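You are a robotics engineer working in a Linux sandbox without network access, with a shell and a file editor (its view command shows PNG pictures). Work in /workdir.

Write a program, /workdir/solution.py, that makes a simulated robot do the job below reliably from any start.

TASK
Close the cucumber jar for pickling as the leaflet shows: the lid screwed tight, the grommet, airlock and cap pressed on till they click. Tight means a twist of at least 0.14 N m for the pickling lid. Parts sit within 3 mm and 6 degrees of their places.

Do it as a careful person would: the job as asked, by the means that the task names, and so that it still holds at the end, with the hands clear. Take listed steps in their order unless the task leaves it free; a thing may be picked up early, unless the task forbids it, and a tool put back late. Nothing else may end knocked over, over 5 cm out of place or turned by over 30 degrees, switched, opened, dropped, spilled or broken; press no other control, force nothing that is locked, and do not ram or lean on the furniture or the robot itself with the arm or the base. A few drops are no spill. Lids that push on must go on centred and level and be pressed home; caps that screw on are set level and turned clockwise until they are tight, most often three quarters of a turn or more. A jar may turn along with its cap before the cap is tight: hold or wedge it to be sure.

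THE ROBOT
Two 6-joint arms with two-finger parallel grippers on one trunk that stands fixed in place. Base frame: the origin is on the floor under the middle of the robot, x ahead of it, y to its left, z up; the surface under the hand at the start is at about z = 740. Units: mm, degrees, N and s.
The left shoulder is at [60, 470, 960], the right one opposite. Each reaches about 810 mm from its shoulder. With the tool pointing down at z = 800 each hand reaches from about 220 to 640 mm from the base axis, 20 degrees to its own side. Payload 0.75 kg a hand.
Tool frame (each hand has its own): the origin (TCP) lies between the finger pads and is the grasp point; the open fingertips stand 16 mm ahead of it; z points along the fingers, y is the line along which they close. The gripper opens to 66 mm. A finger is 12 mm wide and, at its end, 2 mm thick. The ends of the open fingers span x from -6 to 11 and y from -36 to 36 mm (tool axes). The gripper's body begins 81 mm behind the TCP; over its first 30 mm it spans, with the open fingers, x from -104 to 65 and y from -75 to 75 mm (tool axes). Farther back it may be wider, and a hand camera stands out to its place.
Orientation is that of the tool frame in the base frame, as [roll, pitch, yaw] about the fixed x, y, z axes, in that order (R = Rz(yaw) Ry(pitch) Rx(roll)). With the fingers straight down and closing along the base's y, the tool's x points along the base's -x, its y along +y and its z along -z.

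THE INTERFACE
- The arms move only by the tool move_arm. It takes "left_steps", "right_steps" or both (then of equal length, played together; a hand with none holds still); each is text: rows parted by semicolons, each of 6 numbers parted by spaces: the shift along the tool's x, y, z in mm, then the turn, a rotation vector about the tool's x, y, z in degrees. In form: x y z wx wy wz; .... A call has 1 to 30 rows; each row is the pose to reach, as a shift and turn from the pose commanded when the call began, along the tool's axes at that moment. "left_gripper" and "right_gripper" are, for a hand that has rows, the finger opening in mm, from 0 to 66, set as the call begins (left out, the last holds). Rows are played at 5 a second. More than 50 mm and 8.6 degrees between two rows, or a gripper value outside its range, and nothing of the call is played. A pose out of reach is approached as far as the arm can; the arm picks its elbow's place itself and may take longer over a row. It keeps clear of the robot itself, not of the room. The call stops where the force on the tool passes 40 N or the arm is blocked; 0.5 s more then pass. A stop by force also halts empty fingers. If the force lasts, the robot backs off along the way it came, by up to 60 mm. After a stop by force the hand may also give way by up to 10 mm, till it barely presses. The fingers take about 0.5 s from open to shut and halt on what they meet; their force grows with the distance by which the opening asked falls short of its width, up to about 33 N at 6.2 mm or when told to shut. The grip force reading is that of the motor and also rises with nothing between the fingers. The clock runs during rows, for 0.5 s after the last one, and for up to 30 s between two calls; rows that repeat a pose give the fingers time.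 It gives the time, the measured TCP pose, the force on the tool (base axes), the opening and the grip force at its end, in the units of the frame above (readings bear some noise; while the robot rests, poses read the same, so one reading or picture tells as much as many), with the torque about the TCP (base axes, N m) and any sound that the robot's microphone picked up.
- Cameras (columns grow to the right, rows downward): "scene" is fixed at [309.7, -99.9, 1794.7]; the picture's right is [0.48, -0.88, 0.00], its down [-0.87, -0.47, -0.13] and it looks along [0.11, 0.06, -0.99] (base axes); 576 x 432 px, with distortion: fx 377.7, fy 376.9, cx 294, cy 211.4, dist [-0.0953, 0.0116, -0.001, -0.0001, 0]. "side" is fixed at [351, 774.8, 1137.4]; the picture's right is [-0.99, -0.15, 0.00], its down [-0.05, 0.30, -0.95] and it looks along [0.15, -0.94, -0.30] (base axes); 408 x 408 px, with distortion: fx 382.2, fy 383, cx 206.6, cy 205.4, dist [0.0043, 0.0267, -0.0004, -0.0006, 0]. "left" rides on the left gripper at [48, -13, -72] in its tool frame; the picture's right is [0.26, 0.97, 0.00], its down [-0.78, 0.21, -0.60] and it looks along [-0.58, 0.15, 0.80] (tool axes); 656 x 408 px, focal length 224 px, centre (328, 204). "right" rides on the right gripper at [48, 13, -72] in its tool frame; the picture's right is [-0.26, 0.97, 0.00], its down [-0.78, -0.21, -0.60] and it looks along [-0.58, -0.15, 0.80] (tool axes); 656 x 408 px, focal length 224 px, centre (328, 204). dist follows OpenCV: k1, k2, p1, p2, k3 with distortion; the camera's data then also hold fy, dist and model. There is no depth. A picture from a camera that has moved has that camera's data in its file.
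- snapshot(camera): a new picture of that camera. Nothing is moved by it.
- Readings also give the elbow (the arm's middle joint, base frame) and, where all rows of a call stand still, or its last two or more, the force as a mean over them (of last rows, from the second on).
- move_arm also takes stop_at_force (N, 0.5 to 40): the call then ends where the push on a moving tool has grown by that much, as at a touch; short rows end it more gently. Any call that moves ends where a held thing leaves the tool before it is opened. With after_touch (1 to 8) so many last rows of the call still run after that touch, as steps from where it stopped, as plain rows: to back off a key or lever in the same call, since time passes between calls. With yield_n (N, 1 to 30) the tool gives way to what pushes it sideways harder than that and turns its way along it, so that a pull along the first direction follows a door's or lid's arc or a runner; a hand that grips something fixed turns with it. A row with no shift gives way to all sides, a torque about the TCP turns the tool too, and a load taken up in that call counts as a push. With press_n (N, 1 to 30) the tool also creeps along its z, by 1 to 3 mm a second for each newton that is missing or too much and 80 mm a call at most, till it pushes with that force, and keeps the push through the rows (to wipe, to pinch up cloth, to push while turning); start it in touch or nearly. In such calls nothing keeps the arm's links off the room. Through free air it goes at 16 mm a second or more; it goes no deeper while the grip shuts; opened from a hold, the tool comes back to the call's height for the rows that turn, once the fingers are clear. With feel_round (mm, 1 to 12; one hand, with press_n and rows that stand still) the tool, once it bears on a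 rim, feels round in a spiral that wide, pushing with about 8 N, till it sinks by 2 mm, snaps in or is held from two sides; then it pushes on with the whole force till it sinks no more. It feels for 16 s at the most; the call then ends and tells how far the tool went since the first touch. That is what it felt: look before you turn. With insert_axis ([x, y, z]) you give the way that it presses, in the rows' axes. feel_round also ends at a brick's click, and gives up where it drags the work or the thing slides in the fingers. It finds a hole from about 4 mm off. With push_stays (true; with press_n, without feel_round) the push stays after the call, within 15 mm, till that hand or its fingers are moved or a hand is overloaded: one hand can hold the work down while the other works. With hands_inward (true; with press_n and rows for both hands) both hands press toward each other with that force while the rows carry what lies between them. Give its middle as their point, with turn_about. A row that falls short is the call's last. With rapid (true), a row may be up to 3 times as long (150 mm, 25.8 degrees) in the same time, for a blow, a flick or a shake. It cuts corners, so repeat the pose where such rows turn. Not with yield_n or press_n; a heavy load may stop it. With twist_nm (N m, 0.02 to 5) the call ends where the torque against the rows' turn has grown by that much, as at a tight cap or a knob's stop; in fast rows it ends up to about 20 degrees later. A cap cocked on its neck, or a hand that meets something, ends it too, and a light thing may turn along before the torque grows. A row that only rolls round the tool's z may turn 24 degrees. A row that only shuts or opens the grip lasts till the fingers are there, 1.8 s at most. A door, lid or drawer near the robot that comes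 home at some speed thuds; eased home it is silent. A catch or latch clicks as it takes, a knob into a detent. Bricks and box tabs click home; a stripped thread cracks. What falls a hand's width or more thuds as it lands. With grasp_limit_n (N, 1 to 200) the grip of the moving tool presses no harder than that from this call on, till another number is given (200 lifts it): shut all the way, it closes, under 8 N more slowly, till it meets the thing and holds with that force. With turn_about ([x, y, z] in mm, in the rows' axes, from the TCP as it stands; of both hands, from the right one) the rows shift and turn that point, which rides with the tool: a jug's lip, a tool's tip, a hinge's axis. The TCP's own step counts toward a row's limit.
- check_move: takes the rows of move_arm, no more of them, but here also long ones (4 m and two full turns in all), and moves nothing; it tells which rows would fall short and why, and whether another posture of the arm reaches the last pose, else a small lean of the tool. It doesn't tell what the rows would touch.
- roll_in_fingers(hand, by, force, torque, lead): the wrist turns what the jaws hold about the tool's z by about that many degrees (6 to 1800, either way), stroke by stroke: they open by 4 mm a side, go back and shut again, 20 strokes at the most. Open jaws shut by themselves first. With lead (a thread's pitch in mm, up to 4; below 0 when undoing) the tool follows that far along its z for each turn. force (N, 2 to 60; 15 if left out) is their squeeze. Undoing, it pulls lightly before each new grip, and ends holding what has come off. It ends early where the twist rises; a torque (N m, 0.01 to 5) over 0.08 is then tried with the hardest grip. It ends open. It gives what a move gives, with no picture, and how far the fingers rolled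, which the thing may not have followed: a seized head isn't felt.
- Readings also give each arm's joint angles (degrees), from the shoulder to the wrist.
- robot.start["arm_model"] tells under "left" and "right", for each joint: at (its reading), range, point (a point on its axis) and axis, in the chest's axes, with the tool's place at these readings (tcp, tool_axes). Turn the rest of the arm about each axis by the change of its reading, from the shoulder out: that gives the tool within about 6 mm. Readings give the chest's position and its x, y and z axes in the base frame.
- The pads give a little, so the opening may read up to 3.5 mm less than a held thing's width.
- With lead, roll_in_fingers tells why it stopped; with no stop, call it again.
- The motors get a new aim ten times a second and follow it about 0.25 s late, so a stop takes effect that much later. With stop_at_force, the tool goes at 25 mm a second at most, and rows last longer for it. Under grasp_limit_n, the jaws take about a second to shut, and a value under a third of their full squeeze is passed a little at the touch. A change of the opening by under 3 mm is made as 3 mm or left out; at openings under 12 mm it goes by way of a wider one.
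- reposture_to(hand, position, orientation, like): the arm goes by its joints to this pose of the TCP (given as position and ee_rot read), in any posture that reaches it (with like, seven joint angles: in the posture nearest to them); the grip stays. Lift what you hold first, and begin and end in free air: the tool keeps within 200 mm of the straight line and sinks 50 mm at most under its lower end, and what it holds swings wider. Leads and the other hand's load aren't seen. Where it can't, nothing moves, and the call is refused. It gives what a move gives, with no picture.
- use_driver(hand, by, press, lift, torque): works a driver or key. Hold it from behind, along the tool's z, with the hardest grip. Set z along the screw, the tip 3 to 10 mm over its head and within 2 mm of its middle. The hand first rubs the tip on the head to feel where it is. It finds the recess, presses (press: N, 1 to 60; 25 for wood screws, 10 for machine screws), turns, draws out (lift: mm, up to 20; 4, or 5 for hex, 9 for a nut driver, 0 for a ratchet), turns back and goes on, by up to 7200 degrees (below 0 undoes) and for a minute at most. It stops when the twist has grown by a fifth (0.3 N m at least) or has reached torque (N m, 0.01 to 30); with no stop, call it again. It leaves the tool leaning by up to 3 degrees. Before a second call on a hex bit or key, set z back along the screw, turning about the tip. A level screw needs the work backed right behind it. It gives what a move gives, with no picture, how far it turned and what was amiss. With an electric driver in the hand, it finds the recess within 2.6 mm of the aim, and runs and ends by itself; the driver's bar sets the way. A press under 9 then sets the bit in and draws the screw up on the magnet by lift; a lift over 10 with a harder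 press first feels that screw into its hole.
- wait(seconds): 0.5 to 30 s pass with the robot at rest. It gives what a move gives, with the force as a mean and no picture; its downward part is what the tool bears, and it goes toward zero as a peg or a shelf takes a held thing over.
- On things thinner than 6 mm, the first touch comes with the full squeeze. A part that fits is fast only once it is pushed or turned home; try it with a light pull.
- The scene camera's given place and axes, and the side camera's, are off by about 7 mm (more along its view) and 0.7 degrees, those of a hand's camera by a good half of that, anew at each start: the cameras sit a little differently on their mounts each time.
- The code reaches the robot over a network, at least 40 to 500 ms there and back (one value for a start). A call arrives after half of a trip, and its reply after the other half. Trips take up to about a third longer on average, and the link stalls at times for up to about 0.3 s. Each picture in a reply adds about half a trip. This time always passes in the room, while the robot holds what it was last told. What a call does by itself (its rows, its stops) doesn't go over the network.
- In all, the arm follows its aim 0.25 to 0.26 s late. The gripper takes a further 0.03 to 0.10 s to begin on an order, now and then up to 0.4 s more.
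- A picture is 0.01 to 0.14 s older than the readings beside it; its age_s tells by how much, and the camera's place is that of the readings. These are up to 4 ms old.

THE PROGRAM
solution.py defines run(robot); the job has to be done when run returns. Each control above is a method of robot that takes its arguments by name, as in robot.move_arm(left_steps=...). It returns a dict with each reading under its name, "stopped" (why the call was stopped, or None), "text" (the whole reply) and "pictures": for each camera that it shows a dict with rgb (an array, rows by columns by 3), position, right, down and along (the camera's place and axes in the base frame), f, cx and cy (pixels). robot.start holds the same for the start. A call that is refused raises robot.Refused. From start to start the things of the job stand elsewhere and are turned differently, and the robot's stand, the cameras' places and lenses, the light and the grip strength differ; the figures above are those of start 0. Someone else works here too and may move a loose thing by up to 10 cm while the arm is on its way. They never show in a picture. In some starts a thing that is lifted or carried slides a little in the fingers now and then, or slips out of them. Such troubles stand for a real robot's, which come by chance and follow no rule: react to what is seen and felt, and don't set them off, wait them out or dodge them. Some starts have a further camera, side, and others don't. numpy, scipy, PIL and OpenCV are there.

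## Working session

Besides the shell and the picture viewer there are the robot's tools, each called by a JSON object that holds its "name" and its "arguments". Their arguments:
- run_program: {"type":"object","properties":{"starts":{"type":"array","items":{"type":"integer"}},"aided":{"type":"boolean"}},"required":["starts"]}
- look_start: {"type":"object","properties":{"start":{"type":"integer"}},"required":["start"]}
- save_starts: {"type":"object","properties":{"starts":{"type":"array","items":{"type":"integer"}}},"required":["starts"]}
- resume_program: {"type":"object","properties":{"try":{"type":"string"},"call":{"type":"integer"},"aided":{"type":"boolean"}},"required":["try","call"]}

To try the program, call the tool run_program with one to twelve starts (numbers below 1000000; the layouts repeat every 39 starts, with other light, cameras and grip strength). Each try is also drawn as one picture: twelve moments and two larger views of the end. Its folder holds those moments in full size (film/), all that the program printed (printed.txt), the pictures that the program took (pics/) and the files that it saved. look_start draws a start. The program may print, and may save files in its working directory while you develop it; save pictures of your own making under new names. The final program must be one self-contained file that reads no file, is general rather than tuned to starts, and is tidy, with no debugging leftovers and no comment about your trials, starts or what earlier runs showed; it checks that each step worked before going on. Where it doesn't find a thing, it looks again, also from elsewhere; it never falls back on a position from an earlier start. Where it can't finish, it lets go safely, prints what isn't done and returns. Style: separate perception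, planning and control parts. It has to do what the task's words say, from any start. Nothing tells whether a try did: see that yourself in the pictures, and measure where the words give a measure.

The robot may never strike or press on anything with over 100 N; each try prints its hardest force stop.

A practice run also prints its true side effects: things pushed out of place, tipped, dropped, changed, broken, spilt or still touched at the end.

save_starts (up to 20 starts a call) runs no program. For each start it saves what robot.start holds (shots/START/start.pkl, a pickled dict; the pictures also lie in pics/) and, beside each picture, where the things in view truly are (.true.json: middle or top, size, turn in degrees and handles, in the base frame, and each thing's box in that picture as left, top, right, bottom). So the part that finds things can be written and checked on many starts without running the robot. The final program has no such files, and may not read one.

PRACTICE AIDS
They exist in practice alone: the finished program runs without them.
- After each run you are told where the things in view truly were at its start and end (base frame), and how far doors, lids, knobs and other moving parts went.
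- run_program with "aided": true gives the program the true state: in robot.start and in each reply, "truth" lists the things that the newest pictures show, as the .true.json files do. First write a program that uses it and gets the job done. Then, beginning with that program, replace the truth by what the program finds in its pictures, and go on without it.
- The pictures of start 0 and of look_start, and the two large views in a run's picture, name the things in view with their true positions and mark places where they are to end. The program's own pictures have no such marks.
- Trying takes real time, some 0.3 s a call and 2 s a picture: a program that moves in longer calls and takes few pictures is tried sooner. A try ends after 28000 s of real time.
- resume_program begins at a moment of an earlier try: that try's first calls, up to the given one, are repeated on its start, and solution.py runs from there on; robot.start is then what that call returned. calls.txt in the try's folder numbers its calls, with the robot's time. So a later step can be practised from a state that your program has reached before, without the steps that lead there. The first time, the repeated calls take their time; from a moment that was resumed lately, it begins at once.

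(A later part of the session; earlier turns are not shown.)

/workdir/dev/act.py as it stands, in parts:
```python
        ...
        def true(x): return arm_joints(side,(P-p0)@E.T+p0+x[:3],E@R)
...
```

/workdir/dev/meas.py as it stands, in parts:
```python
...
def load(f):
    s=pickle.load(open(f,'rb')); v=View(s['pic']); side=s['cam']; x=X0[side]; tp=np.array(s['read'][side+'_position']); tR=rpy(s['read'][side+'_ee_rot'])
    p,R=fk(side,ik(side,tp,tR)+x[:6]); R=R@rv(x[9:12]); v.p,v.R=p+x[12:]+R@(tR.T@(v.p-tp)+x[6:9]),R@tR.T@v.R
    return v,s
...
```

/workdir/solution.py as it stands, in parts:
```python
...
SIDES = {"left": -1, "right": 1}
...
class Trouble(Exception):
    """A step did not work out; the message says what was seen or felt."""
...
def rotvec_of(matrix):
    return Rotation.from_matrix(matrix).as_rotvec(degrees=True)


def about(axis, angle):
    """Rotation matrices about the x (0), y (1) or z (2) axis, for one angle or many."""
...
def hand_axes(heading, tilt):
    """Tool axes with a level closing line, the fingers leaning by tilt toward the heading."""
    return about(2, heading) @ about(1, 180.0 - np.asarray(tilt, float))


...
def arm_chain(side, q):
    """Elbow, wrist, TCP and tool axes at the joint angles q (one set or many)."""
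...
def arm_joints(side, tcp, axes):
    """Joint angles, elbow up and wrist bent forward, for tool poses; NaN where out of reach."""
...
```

View /workdir/start0/pics/000_scene.png

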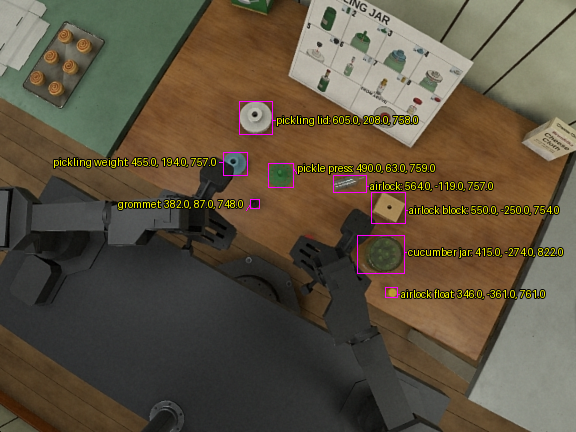

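View /workdir/start0/pics/000_side.png

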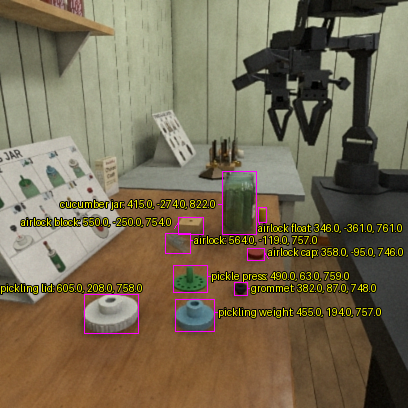

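```bash
cd /workdir; cat dev/fing.py; cat dev/kin2.py; cat dev/mont.py; python3 -c "
import json
d=json.load(open('shots/0/pics/000_scene.true.json'));print(json.dumps(d)[:2500])"; ls v | head -50
```

```text
from vis0 import *
np.set_printoptions(precision=2)
def nominal(side):
    s=SG[side]; p=np.array([48.2,12.8*s,-72.1]); a=np.array([-.5767,-.1528*s,.8025]); r=np.array([-.256*s,.9667,0]); a/=np.linalg.norm(a); r-=a*(a@r); r/=np.linalg.norm(r)
    return p,np.c_[r,np.cross(a,r),a]
V=[];C={}
for i in range(39):
    s=pickle.load(open(f'shots/{i}/start.pkl','rb'))
    for side in SG: v=View(s['pictures'][side]); v.key=(i,side); v.g=s[side+'_grip_width']; V.append(v); C[v.key]=np.zeros(7)
for i in range(1,3):
    s=pickle.load(open(f'runs/008_start0/s{i:03d}.pkl','rb')); v=View(s['pic']); v.key=(0,'left'); v.g=s['read']['left_grip_width']; V.append(v); print(v.g)
G=np.array([[17,12,-20],[6.5,1,16],[-4,0,16],[-22,0,-45.]])
def pts(G,g,t):
    X=np.vstack([G[i]+(G[i+1]-G[i])*tt[:,None] for i,tt in enumerate(t)])+[0,g/2,0]; T=np.vstack([np.tile(G[i+1]-G[i],(len(tt),1)) for i,tt in enumerate(t)]); T/=np.linalg.norm(T,axis=1)[:,None]
    return np.vstack([X,X*[1,-1,1]]),np.vstack([T,T*[1,-1,1]])
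t=[np.linspace(.1,.93,20),np.linspace(.25,.75,8),np.linspace(.06,.9,26)]
def setv(v,c):
    p,R=nominal(v.key[1]); v.p=p+c[:3]; v.R=rv(c[3:6])@R; v.f=np.ones(2)*(223.9+c[6])
def dark(v):
    return cv2.GaussianBlur(np.clip(v.rgb.max(2).astype(np.float32),35,90),(0,0),1)
for v in V:
    v.d=dark(v)
    if v.g<65: continue
    best=[]
    X,T=pts(G,v.g,t); setv(v,np.zeros(7))
    D=np.stack(np.meshgrid(*[np.arange(-9,9.1,1)]*2,np.arange(-9,9.1,1.5)),-1).reshape(-1,3)
    uv=v.project(X[None]-D[:,None]); tt=v.project(X+T)-v.project(X); n=tt[:,::-1]*[1,-1]/np.linalg.norm(tt,axis=1)[:,None]; n[len(n)//2:]*=-1
    sc=(v.at(uv+n*2,v.d)-v.at(uv-n*2,v.d)).mean(1); C[v.key][:3]=D[np.argmax(abs(sc))]
keys=list(C)
for w in (8,6,5,4,3,3,2,2,2,2):
    N=12+7*len(keys); H=np.eye(N)*1e-3; g=np.zeros(N); E=[]
    for k,key in enumerate(keys):
        I=12+7*k+np.arange(7); W=.3/np.array([3,3,3,.3,.3,.3,1])**2; H[I,I]+=W; g[I]+=W*C[key]
    H[2,2]+=1e3;H[11,11]+=1e3
    for v in V:
        c=C[v.key]; setv(v,c); X,T=pts(G,v.g,t); m,n,wt=edges(v,X,T,w)
        def r(x):
            setv(v,c+x[12:]); return ((v.project(pts(G+x[:12].reshape(4,3),v.g,t)[0])-m)*n).sum(1)
        r0=r(np.zeros(19)); J=np.array([(r(e*1e-3)-r0)*1e3 for e in np.eye(19)]).T; I=np.r_[:12,12+7*keys.index(v.key)+np.arange(7)]
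        W=wt**2/(1+(r0/(w/4))**2); H[np.ix_(I,I)]+=J.T@(J*W[:,None]); g[I]+=J.T@(W*r0); E.append(np.median(abs(r0)))
    x=-np.linalg.solve(H,g); G+=x[:12].reshape(4,3)
    for k,key in enumerate(keys): C[key]+=x[12+7*k:19+7*k]
print(G,np.median(E),np.sort(E)[-8:]); A=np.array(list(C.values())); print(A.mean(0),A.std(0))
for i in (0,10,37):
    for side in SG: print(i,side,C[i,side])
ims=[]
for i in (0,3,4):
    s=pickle.load(open(f'runs/008_start0/s{i:03d}.pkl','rb')); v=View(s['pic']); v.key=(0,'left'); setv(v,C[v.key]); im=np.ascontiguousarray((255*(v.rgb[:,:,::-1]/255)**.6).astype(np.uint8)); g=s['read']['left_grip_width']
    for u in v.project(pts(G,g,t)[0]): cv2.circle(im,tuple(np.round(u).astype(int).tolist()),1,(255,0,255),-1)
    ims.append(im)
cv2.imwrite('v/a.png',np.vstack(ims))
from vis0 import *
np.set_printoptions(precision=2)
def model(o,x,mode,ex=0):
    side=o['side']; q=ik(side,o['tp'],o['tR']); s=SG[side]
    A=Rz(s*q[0])@Ry(q[1]+q[2]); a4=A[:,2]*s; a5=(A@Rz(s*q[3]))[:,1]; R=o['tR']
    m=np.cross(R@[-.15,0,1],[0,0,-1]); t4,t5,t6=m@a4,m@a5,m@R[:,2]*s
    dq=x[:6]+ex
    if 'g' in mode: dq=dq+[0,x[12]*(np.sin(np.radians(q[1]+11))-.5),0,x[13]*t4,x[14]*t5,0]
    if 'k' in mode: dq=dq+[0,0,0,x[15]*np.tanh(t4*30),x[16]*np.tanh(t5*30),x[17]*np.tanh(t6*60)]
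    p,R=fk(side,q+dq)
    pc=o['tR'].T@(o['p0']-o['tp']); Rc=o['tR'].T@o['R0']
    R=R@rv(x[9:12]); p,R=p+R@(pc+x[6:9]),R@Rc
    if 't' in mode: p=p+x[21:24]
    if 'b' in mode: p=sh(side)+rv(x[18:21])@(p-sh(side)); R=rv(x[18:21])@R
    return p,R,(t4,t5)
for d in ['runs/006_start0','runs/006_start10','runs/006_start37']:
  for side in SG:
    O=[o for o in pickle.load(open(d+'/poses2.pk','rb')) if o['side']==side and o['n']>=3]
    for o in O: o['L']=np.linalg.cholesky(np.linalg.inv(np.linalg.inv(o['H'])*.5+np.diag([.3]*3+[.05]*3)**2)).T
    for mode in ('','t','tb','tk','tg','tgk'):
        def res(x):
            return np.r_[np.concatenate([o['L']@np.r_[o['p']-m[0],lg(o['R']@m[1].T)] for o in O for m in [model(o,x,mode)]]),x*np.r_[[.5]*6,[.2]*3,[1]*3,[1]*9,[.1]*3]]
        r=least_squares(res,np.zeros(24),loss='soft_l1'); e=r.fun[:-24].reshape(-1,6)
        print(d[-7:],side[0],mode.ljust(3),len(O),'cost %.0f'%r.cost,*([r.x.round(1)] if mode in('tgk',) else []))
import sys,pickle,glob,cv2,numpy as np
# usage: mont.py rundir out cols scale idx... [crop=x0,y0,x1,y1] [rot]
d,out,cols,sc=sys.argv[1],sys.argv[2],int(sys.argv[3]),float(sys.argv[4])
crop=None;rot=False;idx=[]
for a in sys.argv[5:]:
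    if a.startswith('crop='): crop=[int(x) for x in a[5:].split(',')]
    elif a=='rot': rot=True
    elif '-' in a: x,y=a.split('-'); idx+=range(int(x),int(y)+1)
    else: idx.append(int(a))
ims=[]
for i in idx:
    s=pickle.load(open(f'{d}/s{i:03d}.pkl','rb')); im=s['pic']['rgb'][:,:,::-1]
    if crop: im=im[crop[1]:crop[3],crop[0]:crop[2]]
    if rot: im=im[::-1,::-1]
    im=cv2.resize(np.ascontiguousarray(im),None,fx=sc,fy=sc,interpolation=cv2.INTER_CUBIC if sc>=1 else cv2.INTER_AREA)
    cv2.putText(im,f"{i} {s['tag']}",(3,14),0,.5,(255,0,255),1); ims.append(im)
h=max(i.shape[0] for i in ims);w=max(i.shape[1] for i in ims)
W=np.zeros((h*-(-len(ims)//cols),w*cols,3),np.uint8)
for k,im in enumerate(ims): W[h*(k//cols):h*(k//cols)+im.shape[0],w*(k%cols):w*(k%cols)+im.shape[1]]=im
cv2.imwrite(out,W)
{"time_s": 0.0, "things": [{"name": "cucumber jar", "centre": [415.0, -274.0, 822.0], "size": [94.0, 94.0, 165.0], "yaw": -85.0, "tilt": 0, "foot_top_z": [740.0, 905.0], "box": [357, 235, 404, 273]}, {"name": "pickle press", "centre": [490.0, 63.0, 759.0], "size": [72.0, 72.0, 39.0], "yaw": -114.0, "tilt": 0, "foot_top_z": [740.0, 779.0], "box": [268, 163, 293, 187]}, {"name": "pickling weight", "centre": [455.0, 194.0, 757.0], "size": [68.0, 65.0, 34.0], "yaw": -97.0, "tilt": 0, "foot_top_z": [740.0, 774.0], "box": [223, 152, 247, 175]}, {"name": "airlock float", "centre": [346.0, -361.0, 761.0], "size": [23.0, 23.0, 42.0], "yaw": 143.0, "tilt": 0, "foot_top_z": [740.0, 782.0], "box": [385, 287, 397, 297]}, {"name": "pickling lid", "centre": [605.0, 208.0, 758.0], "size": [93.0, 93.0, 36.0], "yaw": 75.0, "tilt": 0, "foot_top_z": [740.0, 776.0], "box": [239, 101, 272, 134]}, {"name": "grommet", "centre": [382.0, 87.0, 748.0], "size": [26.0, 26.0, 17.0], "yaw": -148.0, "tilt":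 0, "foot_top_z": [740.0, 757.0], "box": [250, 199, 259, 208]}, {"name": "airlock", "centre": [564.0, -119.0, 757.0], "size": [34.0, 34.0, 92.0], "yaw": 45.0, "tilt": 90, "foot_top_z": [737.0, 777.0], "box": [333, 175, 366, 192]}, {"name": "airlock cap", "centre": [358.0, -95.0, 746.0], "size": [40.0, 40.0, 12.0], "yaw": -89.0, "tilt": 0, "foot_top_z": [740.0, 752.0]}, {"name": "airlock block", "centre": [550.0, -250.0, 754.0], "size": [70.0, 60.0, 28.0], "yaw": -90.0, "tilt": 0, "foot_top_z": [740.0, 768.0], "box": [371, 192, 405, 223]}]}
a.png
b.png
c.png
scenes0.png
scenes1.png
sides.png
```

```bash
cd /workdir; python3 - <<'E'
import json,glob,numpy as np
for s in (0,10,37):
    T={}
    for f in glob.glob(f'shots/{s}/pics/*.true.json'):
        for t in json.load(open(f))['things']: T[t['name']]=t
    print(s)
    for n,t in T.items():
        c=np.array(t['centre']); print('  ',n,c,t['yaw'],'dL %.0f dR %.0f'%(np.hypot(c[0]-60,c[1]-470),np.hypot(c[0]-60,c[1]+470)))
E
time python3 dev/kin2.py | grep -E "tgk| t  "
```

```text
0
   cucumber jar [ 415. -274.  822.] -85.0 dL 824 dR 406
   pickle press [490.  63. 759.] -114.0 dL 592 dR 685
   pickling weight [455. 194. 757.] -97.0 dL 482 dR 773
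   airlock float [ 346. -361.  761.] 143.0 dL 879 dR 306
   pickling lid [605. 208. 758.] 75.0 dL 605 dR 870
   grommet [382.  87. 748.] -148.0 dL 500 dR 643
   airlock [ 564. -119.  757.] 45.0 dL 775 dR 614
   airlock cap [358. -95. 746.] -89.0 dL 639 dR 479
   airlock block [ 550. -250.  754.] -90.0 dL 871 dR 537
10
   cucumber jar [572. -77. 822.] 169.0 dL 749 dR 645
   pickle press [552.  41. 759.] 105.0 dL 653 dR 709
   pickling weight [349.  41. 757.] 142.0 dL 517 dR 587
   airlock float [385. -59. 761.] 3.0 dL 621 dR 524
   pickling lid [501. 311. 758.] -103.0 dL 469 dR 897
   grommet [473. -85. 748.] -56.0 dL 692 dR 565
   airlock [ 390. -144.  757.] -56.0 dL 697 dR 464
   airlock cap [ 620. -212.  746.] 92.0 dL 882 dR 617
   airlock block [ 500. -200.  754.] -90.0 dL 802 dR 516
37
   cucumber jar [ 501. -141.  822.] -97.0 dL 754 dR 550
   pickle press [414. -21. 759.] -178.0 dL 605 dR 572
   pickling weight [416. 104. 757.] -156.0 dL 511 dR 675
   airlock float [ 394. -175.  761.] 149.0 dL 726 dR 446
   pickling lid [590. 125. 758.] -84.0 dL 632 dR 797
   grommet [ 360. -359.  748.] -12.0 dL 882 dR 320
   airlock [ 379. -117.  757.] -84.0 dL 668 dR 476
   airlock cap [611.  -5. 746.] 82.0 dL 727 dR 721
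   airlock block [ 550. -250.  754.] -90.0 dL 871 dR 537
_start0 l t   25 cost 89
_start0 l tgk 25 cost 86 [ 0.2 -0.1  0.2 -0.7  0.3  0.2 -1.2 -2.9  1.2  0.   0.3 -0.  -0.   0.2 -0.1 -0.  -0.1  0.1 -0.   0.  -0.   2.6 -1.1  0.6]
_start0 r t   23 cost 115
_start0 r tgk 23 cost 111 [-0.6  0.3 -0.2  1.2 -1.   4.   3.  -3.8 -1.5 -0.1  0.3  0.5 -0.1  0.2  0.2  0.  -0.2 -0.  -0.  -0.   0.  -5.8 -0.   4.3]
start10 l t   23 cost 53
start10 l tgk 23 cost 52 [ 0.1 -0.1 -0.1  0.1 -1.9  1.  -3.2 -2.1  3.7 -0.3 -0.1 -0.2  0.1  0.2  0.  -0.   0.1 -0.  -0.   0.   0.  -8.   0.7  1. ]
start10 r t   25 cost 81
start10 r tgk 25 cost 77 [-0.7  0.   0.2  2.   1.9 -1.2  2.4 -0.8  5.9 -0.6  0.3 -0.3  0.1  0.2  0.3  0.  -0.  -0.1 -0.  -0.  -0.   7.7 -3.   4. ]
start37 l t   24 cost 34
start37 l tgk 24 cost 32 [-0.2 -0.   0.5  0.8  0.3  0.1  4.1 -0.2 -1.2  0.1 -0.2 -0.   0.   0.1  0.1  0.  -0.   0.   0.   0.  -0.   4.2  1.2  3.6]
start37 r t   25 cost 33
start37 r tgk 25 cost 29 [-1.3 -0.2  0.1  4.4  2.4 -2.4  4.7 -1.2  0.7 -0.  -0.  -0.4  0.1  0.1  0.  -0.  -0.1  0.  -0.   0.  -0.   8.9 -3.9 -0.5]
real	0m50.642s
user	0m50.736s
sys	0m0.064s
```

```bash
cd /workdir
python3 dev/mont.py runs/005_start0 v/a.png 2 1 14 15 19 21; python3 dev/mont.py runs/008_start0 v/b.png 2 1 2 20 22 23; python3 - <<'E'
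import pickle
s=pickle.load(open('/workdir/runs/008_start0/s020.pkl','rb'))
print({k:v for k,v in s['pic'].items() if k!='rgb'}); print(s['read'])
E
```

```text
{'position': array([ 289. , -328. ,  976.9]), 'right': array([-0.3106,  0.9321,  0.1859]), 'down': array([ 0.2114, -0.123 ,  0.9697]), 'along': array([ 0.9267,  0.3405, -0.1589]), 'f': 223.9, 'cx': 328.0, 'cy': 204.0, 'age_s': 0.044}
{'stopped': None, 'time_s': 75.8, 'left_position': [300.5, 517.0, 1016.2], 'left_ee_rot': [-178.7, -0.6, -168.7], 'left_ft_force': [2.8, -0.1, -0.2], 'left_torque': [-0.04, -0.01, -0.06], 'left_grip_width': 65.9, 'left_grip_force': 0.0, 'left_joint angles': [-12.1, -20.5, 0.0, 119.3, 1.3, 81.9, -1.1], 'left_elbow': [12.0, 460.1, 1262.0], 'right_position': [369.8, -297.5, 959.6], 'right_ee_rot': [179.7, 45.0, -151.2], 'right_ft_force': [2.0, 1.0, 1.1], 'right_torque': [-0.04, 0.06, 0.01], 'right_grip_width': 65.9, 'right_grip_force': 0.0, 'right_joint angles': [29.0, -18.5, 0.0, 141.3, 0.8, 12.2, -0.7], 'right_elbow': [26.2, -489.0, 1262.9], "right joints allow a turn about the tool's z of": [180.0, -170.0], 'chest position': [0.1, 0.0, 960.0], 'chest axes': [[1.0, 0.0, 0.0], [0.0, 1.0, 0.0], [0.0, 0.0, 1.0]]}
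```

View /workdir/v/a.png

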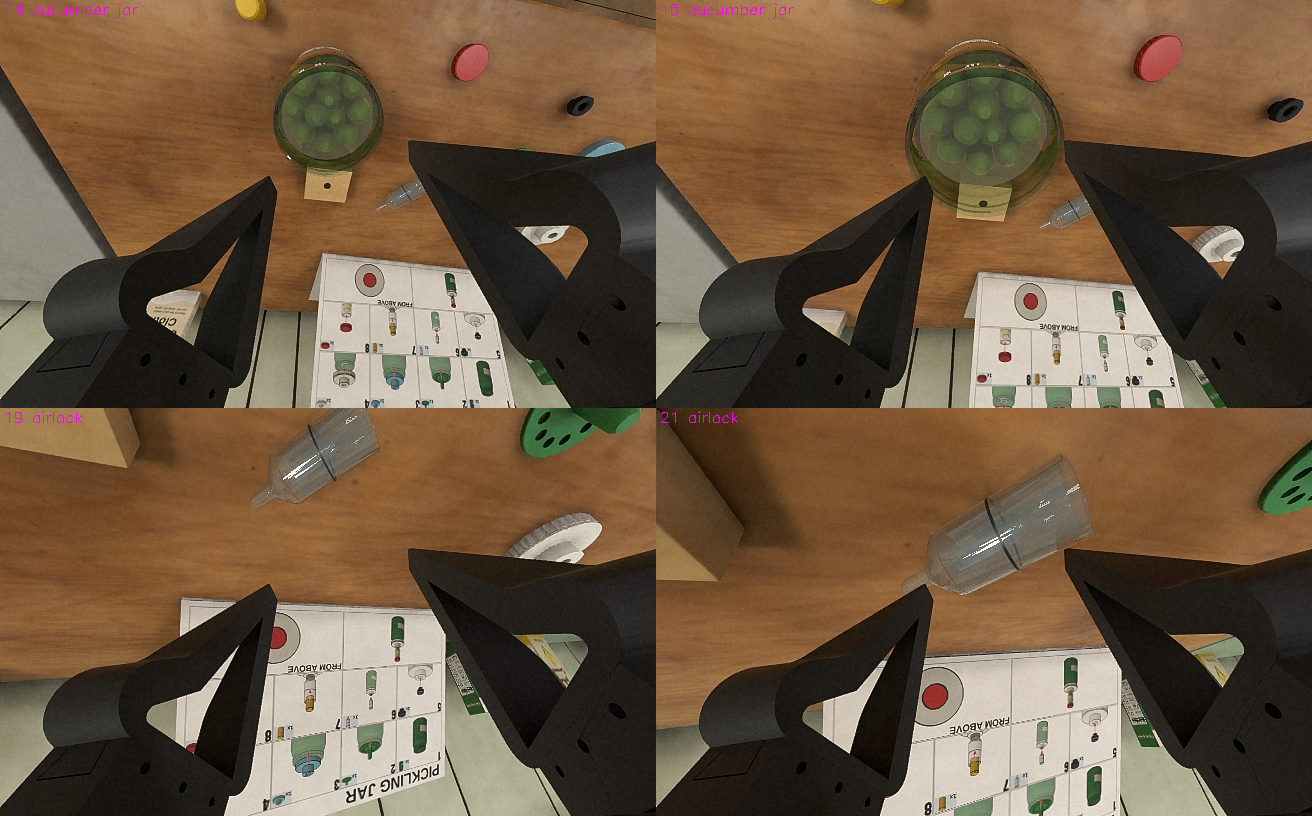

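View /workdir/v/b.png

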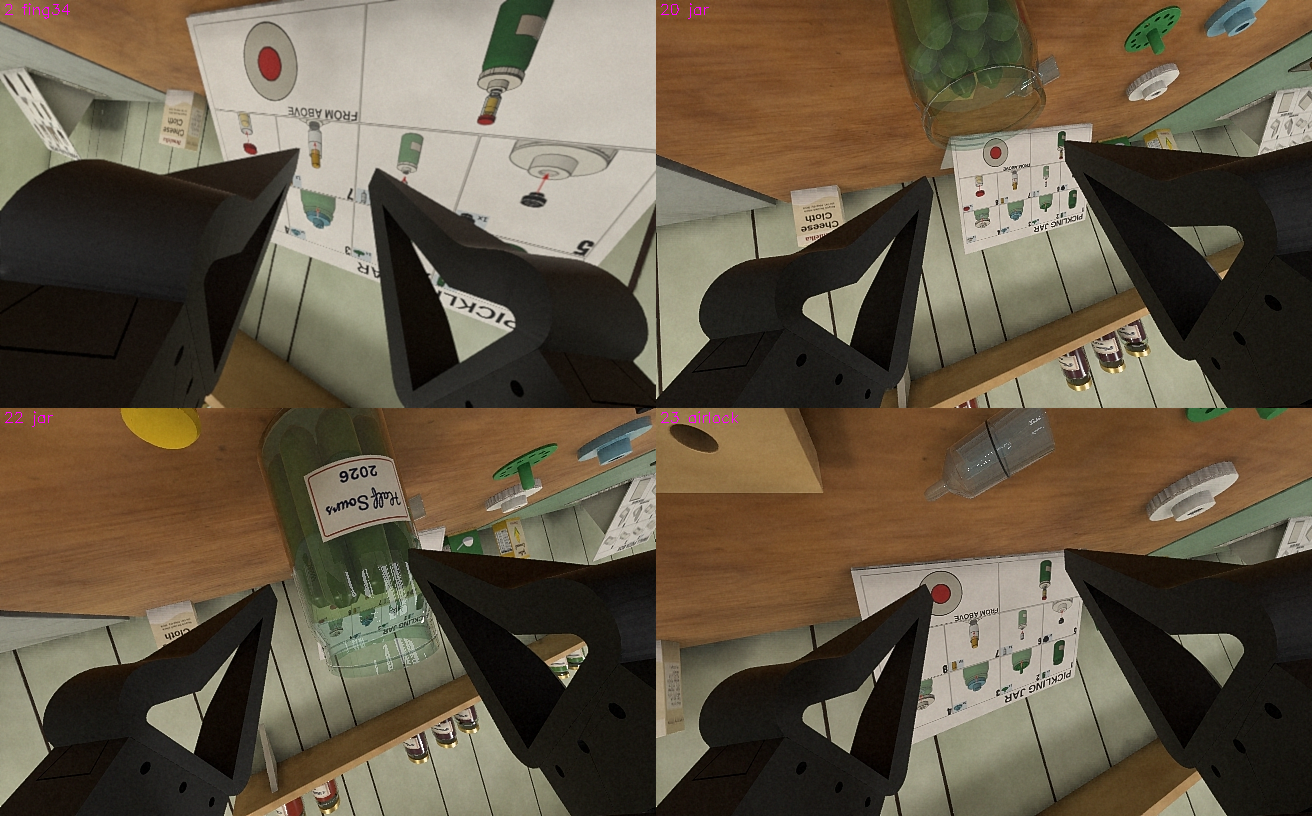

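```bash
cd /workdir; cat > dev/build.py <<'E'
"""build.py [extra.py ...]: concatenates dev/src/*.py (+ dev extras) into solution.py; always writes dev/sol.py (clean)."""
import sys,glob
src='\n\n'.join(open(f).read().rstrip('\n')+'\n' for f in sorted(glob.glob('dev/src/*.py')))
open('dev/sol.py','w').write(src)
if sys.argv[1:]!=['lib']:
    for e in sys.argv[1:]: src+='\n\n'+open('dev/'+e).read()
    open('solution.py','w').write(src); compile(src,'solution.py','exec')
print(len(src.splitlines()),'lines')
E
cat > dev/rec.py <<'E'
import pickle as _pk, sys as _sys
np.set_printoptions(precision=2, suppress=True, linewidth=170)
class Recorder:
    """Writes every call and reply to rec.pkl (a stream of pickles)."""
    def __init__(s, robot):
        s._r=robot; s.start=robot.start; s.Refused=robot.Refused; s.f=open('rec.pkl','wb'); s.n=0; s.last=robot.start; s.put('start',{},robot.start)
    def put(s,name,kw,r):
        r=dict(r); r['pictures']={k:dict(p,rgb=cv2.imencode('.png',p['rgb'],[cv2.IMWRITE_PNG_COMPRESSION,1])[1]) for k,p in (r.get('pictures') or {}).items()}
        _pk.dump((name,kw,r),s.f); s.f.flush()
    def __getattr__(s,name):
        def call(**kw):
            r=getattr(s._r,name)(**kw); s.n+=1; s.put(name,kw,r); s.last=r; return r
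        return call
E
cat > dev/src/40_control.py <<'E'
# =============================================================================================
# Control: moving the soft arms
# =============================================================================================

JOINT_FRICTION = np.array([0.22, 0.68, 0.38, 0.06, 0.04, 0.22])
ROW_SHIFT, ROW_TURN, ROWS_PER_CALL = 45.0, 8.0, 30


def gravity_lead(q):
    """How far the command has to lead the joints to bear the arm's weight."""
    upper, fore = np.sin(np.radians([q[1] + 11.0, q[1] + q[2]]))
    return np.array([0.0, -1.15 * upper - 0.45 * fore, -0.35 * fore, 0.0, -0.25, 0.0])


def rows_needed(side, corners):
    """Cuts a joint path finely and counts the rows that it takes to get to each of its points."""
    fine = np.vstack([np.linspace(a, b, 40) for a, b in zip(corners, corners[1:])])
    _, _, tcp, axes = arm_chain(side, fine)
    shift = np.linalg.norm(np.diff(tcp, axis=0), axis=1) / ROW_SHIFT
    swing = np.linalg.norm(rotvec_of(axes[1:] @ np.swapaxes(axes[:-1], 1, 2)), axis=1) / ROW_TURN
    return fine, np.r_[0.0, np.cumsum(np.maximum(shift, swing) + 1e-9)]


class Arm:
    """One arm's readings, and the joint angles that it is thought to be commanded to."""

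    def __init__(self, side, reply):
        self.side = side
        self.read(reply)
        self.command = self.q + gravity_lead(self.q)

    def read(self, reply):
        axes = Rotation.from_euler("xyz", reply[self.side + "_ee_rot"], degrees=True).as_matrix()
        self.q = arm_joints(self.side, np.array(reply[self.side + "_position"], float), axes)
        self.opening = reply[self.side + "_grip_width"]
        self.force = np.array(reply[self.side + "_ft_force"], float)
        self.torque = np.array(reply[self.side + "_torque"], float)

    def steps(self, commands):
        """The rows that take the command through these joint angles; they then count as sent."""
        _, _, tcp, axes = arm_chain(self.side, np.vstack([self.command, commands]))
        rows = np.hstack([(tcp[1:] - tcp[0]) @ axes[0], rotvec_of(axes[0].T @ axes[1:])])
        self.command = np.array(commands[-1])
        return "; ".join(" ".join(f"{value:.3f}" for value in row) for row in rows)

    def commands_along(self, path):
        """Corner commands for a joint path, led by what weight and friction will hold back."""
        corners = [self.command]
        for before, q in zip([self.q, *path], path):
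            corners.append(q + gravity_lead(q) + JOINT_FRICTION * np.tanh((q - before) / 0.3))
        return corners


class Body:
    """The robot's two arms and its cameras."""

    def __init__(self, robot):
        self.robot = robot
        self.arms = {side: Arm(side, robot.start) for side in SIDES}

    def send(self, commands, opening=None, **options):
        """Plays joint commands, given for each arm that moves, and returns the reply."""
        for side, rows in commands.items():
            options[side + "_steps"] = self.arms[side].steps(rows)
            if opening is not None:
                options[side + "_gripper"] = float(opening)
        reply = self.robot.move_arm(**options)
        for arm in self.arms.values():
            arm.read(reply)
        return reply

    def travel(self, paths, opening=None):
        """Moves one arm or both through free air along joint paths, easing into the end."""
        cut = {side: rows_needed(side, self.arms[side].commands_along(path))
               for side, path in paths.items()}
        length = max(max(count[-1] for _, count in cut.values()), 0.3)
        rows = int(np.ceil(length + 0.6))
        share = np.r_[np.linspace(0, 1 - min(0.25 / length, 0.4), rows + 1)[1:], 1.0]
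        commands = {side: np.column_stack([np.interp(share * count[-1], count, joint)
                                           for joint in fine.T])
                    for side, (fine, count) in cut.items()}
        for batch in np.array_split(np.arange(rows + 1), rows // 20 + 1):
            reply = self.send({side: c[batch] for side, c in commands.items()}, opening)
            if reply["stopped"]:
                raise Trouble(f"the arm was stopped on its way: {reply['stopped']}")
        return reply
E
cat > dev/exp_survey.py <<'E'
POSES=[((260,200,1060),0,-5,0),((430,190,1050),25,-12,-14),((520,330,1040),-20,8,14),((380,400,1050),85,12,10),((290,300,1070),55,-15,-14),((300,470,1110),40,0,0)]
def survey_joints(side,p,heading,tilt,lean):
    s=SIDES[side]
    return arm_joints(side,np.array([p[0],-s*p[1],p[2]],float),hand_axes(s*heading,tilt)@about(0,s*lean))
def run(robot):
    _sys.stdout=open('log.txt','w',buffering=1)
    robot=Recorder(robot); b=Body(robot)
    for P in POSES:
        Q={s:[survey_joints(s,*P)] for s in SIDES}; r=b.travel(Q)
        print(r['time_s'],*[b.arms[s].q-Q[s][0] for s in SIDES])
        for s in SIDES: robot.snapshot(camera=s)
    robot.snapshot(camera='scene')
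E
python3 dev/build.py rec.py exp_survey.py; python3 - <<'E'
import sys; sys.path.insert(0,'/workdir')
from solution import *
for P in POSES: print(survey_joints('right',*P))
E
```

```text
228 lines
[51.16 -2.54 93.19  3.9  92.48 51.22]
[ 30.68  29.59  51.15  16.01 109.1   11.12]
[ 23.33  27.9   55.44 -15.85 100.3   41.96]
[  6.53 -14.19 108.62   9.97  73.45 -79.24]
[ 31.58  -1.86  92.74   7.39 108.19 -20.44]
[  0.   -21.85 102.47   0.    99.39 -40.  ]
```

{"name": "run_program", "arguments": {"starts": [1,2,3,5,7,12,16,21], "aided": true}}

```text
start 1: the program ran to its end; ended at 15 s after 19 calls; force stops 0; side effects: none; picture: runs/011_start1/film.png
truly, at the start (base frame, mm): cucumber jar middle [407.0, -173.0, 822.0], turned 112.0 degrees; pickle press middle [351.0, -27.0, 759.0], turned -155.0 degrees; pickling weight middle [545.0, -138.0, 757.0], turned 75.0 degrees; airlock float middle [523.0, -283.0, 761.0], turned 40.0 degrees; pickling lid middle [447.0, 136.0, 758.0], turned 100.0 degrees; grommet middle [372.0, -266.0, 748.0], turned -107.0 degrees; airlock middle [337.0, -359.0, 757.0], turned -144.0 degrees; airlock cap middle [304.0, -151.0, 746.0], turned 75.0 degrees; airlock block middle [450.0, -300.0, 754.0], turned -90.0 degrees
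truly, at the end (base frame, mm): cucumber jar middle [407.0, -173.0, 822.0], turned 112.0 degrees; pickle press middle [351.0, -27.0, 759.0], turned -155.0 degrees; pickling weight middle [545.0, -138.0, 757.0], turned 75.0 degrees; airlock float middle [523.0, -283.0, 761.0], turned 40.0 degrees; pickling lid middle [447.0, 136.0, 758.0], turned 100.0 degrees; grommet middle [372.0, -266.0, 748.0], turned -107.0 degrees; airlock middle [337.0, -359.0, 757.0], turned -144.0 degrees; airlock cap middle [304.0, -151.0, 746.0], turned 75.0 degrees; airlock block middle [450.0, -300.0, 754.0], turned -90.0 degrees

start 2: the program ran to its end; ended at 17 s after 19 calls; force stops 0; side effects: none; picture: runs/011_start2/film.png
truly, at the start (base frame, mm): cucumber jar middle [510.0, -69.0, 822.0], turned 93.0 degrees; pickle press middle [268.0, -89.0, 759.0], turned 20.0 degrees; pickling weight middle [370.0, 138.0, 757.0], turned 16.0 degrees; airlock float middle [490.0, -235.0, 761.0], turned -56.0 degrees; pickling lid middle [493.0, 73.0, 758.0], turned -170.0 degrees; grommet middle [583.0, -159.0, 748.0], turned -101.0 degrees; airlock middle [408.0, -94.0, 757.0], turned 4.0 degrees; airlock cap middle [570.0, -347.0, 746.0], turned -119.0 degrees; airlock block middle [450.0, -350.0, 754.0], turned -90.0 degrees; pickling leaflet middle [744.0, -72.0, 873.0], turned -81.0 degrees
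truly, at the end (base frame, mm): cucumber jar middle [510.0, -69.0, 822.0], turned 93.0 degrees; pickle press middle [268.0, -89.0, 759.0], turned 20.0 degrees; pickling weight middle [370.0, 138.0, 757.0], turned 16.0 degrees; airlock float middle [490.0, -235.0, 761.0], turned -56.0 degrees; pickling lid middle [493.0, 73.0, 758.0], turned -170.0 degrees; grommet middle [583.0, -159.0, 748.0], turned -101.0 degrees; airlock middle [408.0, -94.0, 757.0], turned 4.0 degrees; airlock cap middle [570.0, -347.0, 746.0], turned -119.0 degrees; airlock block middle [450.0, -350.0, 754.0], turned -90.0 degrees; pinwheel middle [300.0, 706.0, 755.0], turned 11.0 degrees; pinwheel middle [380.0, 706.0, 755.0], turned -100.0 degrees

start 3: the program ran to its end; ended at 22 s after 19 calls; force stops 0; side effects: none; picture: runs/011_start3/film.png
truly, at the start (base frame, mm): cucumber jar middle [441.0, 18.0, 822.0], turned -146.0 degrees; pickle press middle [330.0, 205.0, 759.0], turned 161.0 degrees; pickling weight middle [328.0, 408.0, 757.0], turned -34.0 degrees; airlock float middle [285.0, -128.0, 761.0], turned -119.0 degrees; pickling lid middle [518.0, 230.0, 758.0], turned -166.0 degrees; grommet middle [469.0, -382.0, 748.0], turned 154.0 degrees; airlock middle [489.0, -270.0, 757.0], turned -84.0 degrees; airlock cap middle [328.0, -26.0, 746.0], turned -142.0 degrees; airlock block middle [450.0, -150.0, 754.0], turned -90.0 degrees; pickling leaflet middle [718.0, 133.0, 873.0], turned -82.0 degrees
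truly, at the end (base frame, mm): cucumber jar middle [441.0, 18.0, 822.0], turned -146.0 degrees; pickle press middle [330.0, 205.0, 759.0], turned 161.0 degrees; pickling weight middle [328.0, 408.0, 757.0], turned -34.0 degrees; airlock float middle [285.0, -128.0, 761.0], turned -119.0 degrees; pickling lid middle [518.0, 230.0, 758.0], turned -166.0 degrees; grommet middle [469.0, -382.0, 748.0], turned 154.0 degrees; airlock middle [489.0, -270.0, 757.0], turned -84.0 degrees; airlock cap middle [328.0, -26.0, 746.0], turned -142.0 degrees

start 5: the program ran to its end; ended at 16 s after 19 calls; force stops 0; side effects: none; picture: runs/011_start5/film.png
truly, at the start (base frame, mm): cucumber jar middle [336.0, -29.0, 822.0], turned -116.0 degrees; pickle press middle [465.0, -36.0, 759.0], turned -149.0 degrees; pickling weight middle [266.0, 161.0, 757.0], turned 54.0 degrees; airlock float middle [234.0, -265.0, 761.0], turned 33.0 degrees; pickling lid middle [450.0, 125.0, 758.0], turned -176.0 degrees; grommet middle [296.0, -394.0, 748.0], turned -168.0 degrees; airlock middle [514.0, -333.0, 757.0], turned 47.0 degrees; airlock cap middle [392.0, -392.0, 746.0], turned -19.0 degrees; airlock block middle [400.0, -250.0, 754.0], turned -90.0 degrees; pickling leaflet middle [647.0, -28.0, 873.0], turned -85.0 degrees
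truly, at the end (base frame, mm): cucumber jar middle [336.0, -29.0, 822.0], turned -116.0 degrees; pickle press middle [465.0, -36.0, 759.0], turned -149.0 degrees; pickling weight middle [266.0, 161.0, 757.0], turned 54.0 degrees; airlock float middle [234.0, -265.0, 761.0], turned 33.0 degrees; pickling lid middle [450.0, 125.0, 758.0], turned -176.0 degrees; grommet middle [296.0, -394.0, 748.0], turned -168.0 degrees; airlock middle [514.0, -333.0, 757.0], turned 47.0 degrees; airlock cap middle [392.0, -392.0, 746.0], turned -19.0 degrees; airlock block middle [400.0, -250.0, 754.0], turned -90.0 degrees

start 7: the program ran to its end; ended at 17 s after 19 calls; force stops 0; side effects: none; picture: runs/011_start7/film.png
truly, at the start (base frame, mm): cucumber jar middle [496.0, -53.0, 822.0], turned -79.0 degrees; pickle press middle [263.0, 69.0, 759.0], turned -176.0 degrees; pickling weight middle [309.0, 284.0, 757.0], turned 45.0 degrees; airlock float middle [303.0, -240.0, 761.0], turned -44.0 degrees; pickling lid middle [475.0, 134.0, 758.0], turned 83.0 degrees; grommet middle [244.0, -230.0, 748.0], turned 100.0 degrees; airlock middle [363.0, -47.0, 757.0], turned -117.0 degrees; airlock cap middle [564.0, -324.0, 746.0], turned -13.0 degrees; airlock block middle [450.0, -200.0, 754.0], turned -90.0 degrees; pickling leaflet middle [723.0, 114.0, 873.0], turned -72.0 degrees
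truly, at the end (base frame, mm): cucumber jar middle [496.0, -53.0, 822.0], turned -79.0 degrees; pickle press middle [263.0, 69.0, 759.0], turned -176.0 degrees; pickling weight middle [309.0, 284.0, 757.0], turned 45.0 degrees; airlock float middle [303.0, -240.0, 761.0], turned -44.0 degrees; pickling lid middle [475.0, 134.0, 758.0], turned 83.0 degrees; grommet middle [244.0, -230.0, 748.0], turned 100.0 degrees; airlock middle [363.0, -47.0, 757.0], turned -117.0 degrees; airlock cap middle [564.0, -324.0, 746.0], turned -13.0 degrees

start 12: the program ran to its end; ended at 16 s after 19 calls; force stops 0; side effects: none; picture: runs/011_start12/film.png
truly, at the start (base frame, mm): cucumber jar middle [386.0, -48.0, 822.0], turned 1.0 degrees; pickle press middle [421.0, 75.0, 759.0], turned 105.0 degrees; pickling weight middle [561.0, 170.0, 757.0], turned -126.0 degrees; airlock float middle [257.0, -129.0, 761.0], turned 89.0 degrees; pickling lid middle [481.0, -200.0, 758.0], turned 90.0 degrees; grommet middle [577.0, -172.0, 748.0], turned 77.0 degrees; airlock middle [335.0, -178.0, 757.0], turned 136.0 degrees; airlock cap middle [525.0, -395.0, 746.0], turned -101.0 degrees; airlock block middle [450.0, -300.0, 754.0], turned -90.0 degrees
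truly, at the end (base frame, mm): cucumber jar middle [386.0, -48.0, 822.0], turned 1.0 degrees; pickle press middle [421.0, 75.0, 759.0], turned 105.0 degrees; pickling weight middle [561.0, 170.0, 757.0], turned -126.0 degrees; airlock float middle [257.0, -129.0, 761.0], turned 89.0 degrees; pickling lid middle [481.0, -200.0, 758.0], turned 90.0 degrees; grommet middle [577.0, -172.0, 748.0], turned 77.0 degrees; airlock middle [335.0, -178.0, 757.0], turned 136.0 degrees; airlock cap middle [525.0, -395.0, 746.0], turned -101.0 degrees; airlock block middle [450.0, -300.0, 754.0], turned -90.0 degrees

start 16: the program ran to its end; ended at 27 s after 19 calls; force stops 0; side effects: none; picture: runs/011_start16/film.png
truly, at the start (base frame, mm): cucumber jar middle [238.0, -20.0, 822.0], turned 137.0 degrees; pickle press middle [307.0, -182.0, 759.0], turned 17.0 degrees; pickling weight middle [377.0, 169.0, 757.0], turned 86.0 degrees; airlock float middle [513.0, -253.0, 761.0], turned -60.0 degrees; pickling lid middle [494.0, -98.0, 758.0], turned -114.0 degrees; grommet middle [203.0, -198.0, 748.0], turned 81.0 degrees; airlock middle [340.0, -434.0, 757.0], turned -130.0 degrees; airlock cap middle [366.0, -334.0, 746.0], turned 67.0 degrees; airlock block middle [400.0, -250.0, 754.0], turned -90.0 degrees; pickling leaflet middle [696.0, -96.0, 873.0], turned -89.0 degrees
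truly, at the end (base frame, mm): cucumber jar middle [238.0, -20.0, 822.0], turned 137.0 degrees; pickle press middle [307.0, -182.0, 759.0], turned 17.0 degrees; pickling weight middle [377.0, 169.0, 757.0], turned 86.0 degrees; airlock float middle [513.0, -253.0, 761.0], turned -60.0 degrees; pickling lid middle [494.0, -98.0, 758.0], turned -114.0 degrees; grommet middle [203.0, -198.0, 748.0], turned 81.0 degrees; airlock middle [340.0, -434.0, 757.0], turned -130.0 degrees; airlock cap middle [366.0, -334.0, 746.0], turned 67.0 degrees; airlock block middle [400.0, -250.0, 754.0], turned -90.0 degrees

start 21: the program ran to its end; ended at 17 s after 19 calls; force stops 0; side effects: none; picture: runs/011_start21/film.png
truly, at the start (base frame, mm): cucumber jar middle [541.0, 197.0, 822.0], turned 72.0 degrees; pickle press middle [359.0, 27.0, 759.0], turned 177.0 degrees; pickling weight middle [486.0, 343.0, 757.0], turned -126.0 degrees; airlock float middle [640.0, 42.0, 761.0], turned 99.0 degrees; pickling lid middle [510.0, 40.0, 758.0], turned -34.0 degrees; grommet middle [397.0, -92.0, 748.0], turned -48.0 degrees; airlock middle [417.0, -260.0, 757.0], turned 145.0 degrees; airlock cap middle [313.0, -179.0, 746.0], turned 117.0 degrees; airlock block middle [500.0, -150.0, 754.0], turned -90.0 degrees
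truly, at the end (base frame, mm): cucumber jar middle [541.0, 197.0, 822.0], turned 72.0 degrees; pickle press middle [359.0, 27.0, 759.0], turned 177.0 degrees; pickling weight middle [486.0, 343.0, 757.0], turned -126.0 degrees; airlock float middle [640.0, 42.0, 761.0], turned 99.0 degrees; pickling lid middle [510.0, 40.0, 758.0], turned -34.0 degrees; grommet middle [397.0, -92.0, 748.0], turned -48.0 degrees; airlock middle [417.0, -260.0, 757.0], turned 145.0 degrees; airlock cap middle [313.0, -179.0, 746.0], turned 117.0 degrees
```

```bash
cd /workdir
cat > dev/load.py <<'E'
import pickle,cv2,glob,json,numpy as np
def load(d):
    f=open(d+'/rec.pkl','rb'); L=[]
    while True:
        try: n,kw,r=pickle.load(f)
        except Exception: return L
        for p in r['pictures'].values(): p['rgb']=cv2.imdecode(p['rgb'],1)
        L.append((n,kw,r))
def truth0(s):
    T={}
    for f in glob.glob(f'/workdir/shots/{s}/pics/*.true.json'):
        for t in json.load(open(f))['things']: T[t['name']]=t
    return T
def montage(ims,cols,out,sc=1):
    ims=[cv2.resize(i,None,fx=sc,fy=sc,interpolation=cv2.INTER_AREA if sc<1 else cv2.INTER_CUBIC) for i in ims]
    h=max(i.shape[0] for i in ims);w=max(i.shape[1] for i in ims)
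    W=np.zeros((h*-(-len(ims)//cols),w*cols,3),np.uint8)
    for k,im in enumerate(ims): W[h*(k//cols):h*(k//cols)+im.shape[0],w*(k%cols):w*(k%cols)+im.shape[1]]=im
    cv2.imwrite(out,W[:,:,::-1])
E
cat runs/011_start1/log.txt; python3 - <<'E'
import sys; sys.path.insert(0,'dev')
from load import *
L=load('runs/011_start16'); print(L[2][2].keys(), L[2][2]['text'][:600]); print([ (n,r.get('time_s')) for n,k,r in L])
ims=[r['pictures']['right']['rgb'] for n,k,r in L[1:] if 'right' in r['pictures']]+[L[-1][2]['pictures']['scene']['rgb'],load('runs/011_start5')[-1][2]['pictures']['scene']['rgb'],load('runs/011_start21')[-1][2]['pictures']['scene']['rgb']]
montage(ims,3,'v/a.png',.75)
E
```

```text
1.8 [ 0.27  0.29 -0.33 -0.4   0.21  0.15] [-0.02  0.29 -0.16 -0.05  0.1  -0.13]
3.8 [ 0.04 -0.2   0.39 -0.4  -0.03  0.38] [-0.18  0.07 -0.12 -0.19 -0.19  0.2 ]
6.4 [ 0.07  0.31 -0.08  0.2  -0.07 -0.2 ] [ 0.12 -0.03  0.08  0.13 -0.09 -0.16]
10.4 [ 0.25 -0.12  0.06 -0.75 -0.02  0.65] [ 0.17 -0.13  0.05 -0.27  0.23  0.51]
12.8 [ 0.31  0.29  0.42 -0.26 -0.45  0.22] [-0.04  0.13  0.08 -0.09 -0.01 -0.04]
14.7 [-0.07 -0.14 -0.1  -0.07  0.32 -0.18] [ 0.5   0.19 -0.4  -0.29  0.24  0.25]
dict_keys(['stopped', 'text', 'taken', 'truth', 'pictures']) taken
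[('start', 0.0), ('move_arm', 2.3), ('snapshot', None), ('snapshot', None), ('move_arm', 6.1), ('snapshot', None), ('snapshot', None), ('move_arm', 10.4), ('snapshot', None), ('snapshot', None), ('move_arm', 16.1), ('snapshot', None), ('snapshot', None), ('move_arm', 20.3), ('snapshot', None), ('snapshot', None), ('move_arm', 24.1), ('snapshot', None), ('snapshot', None), ('snapshot', None)]
```

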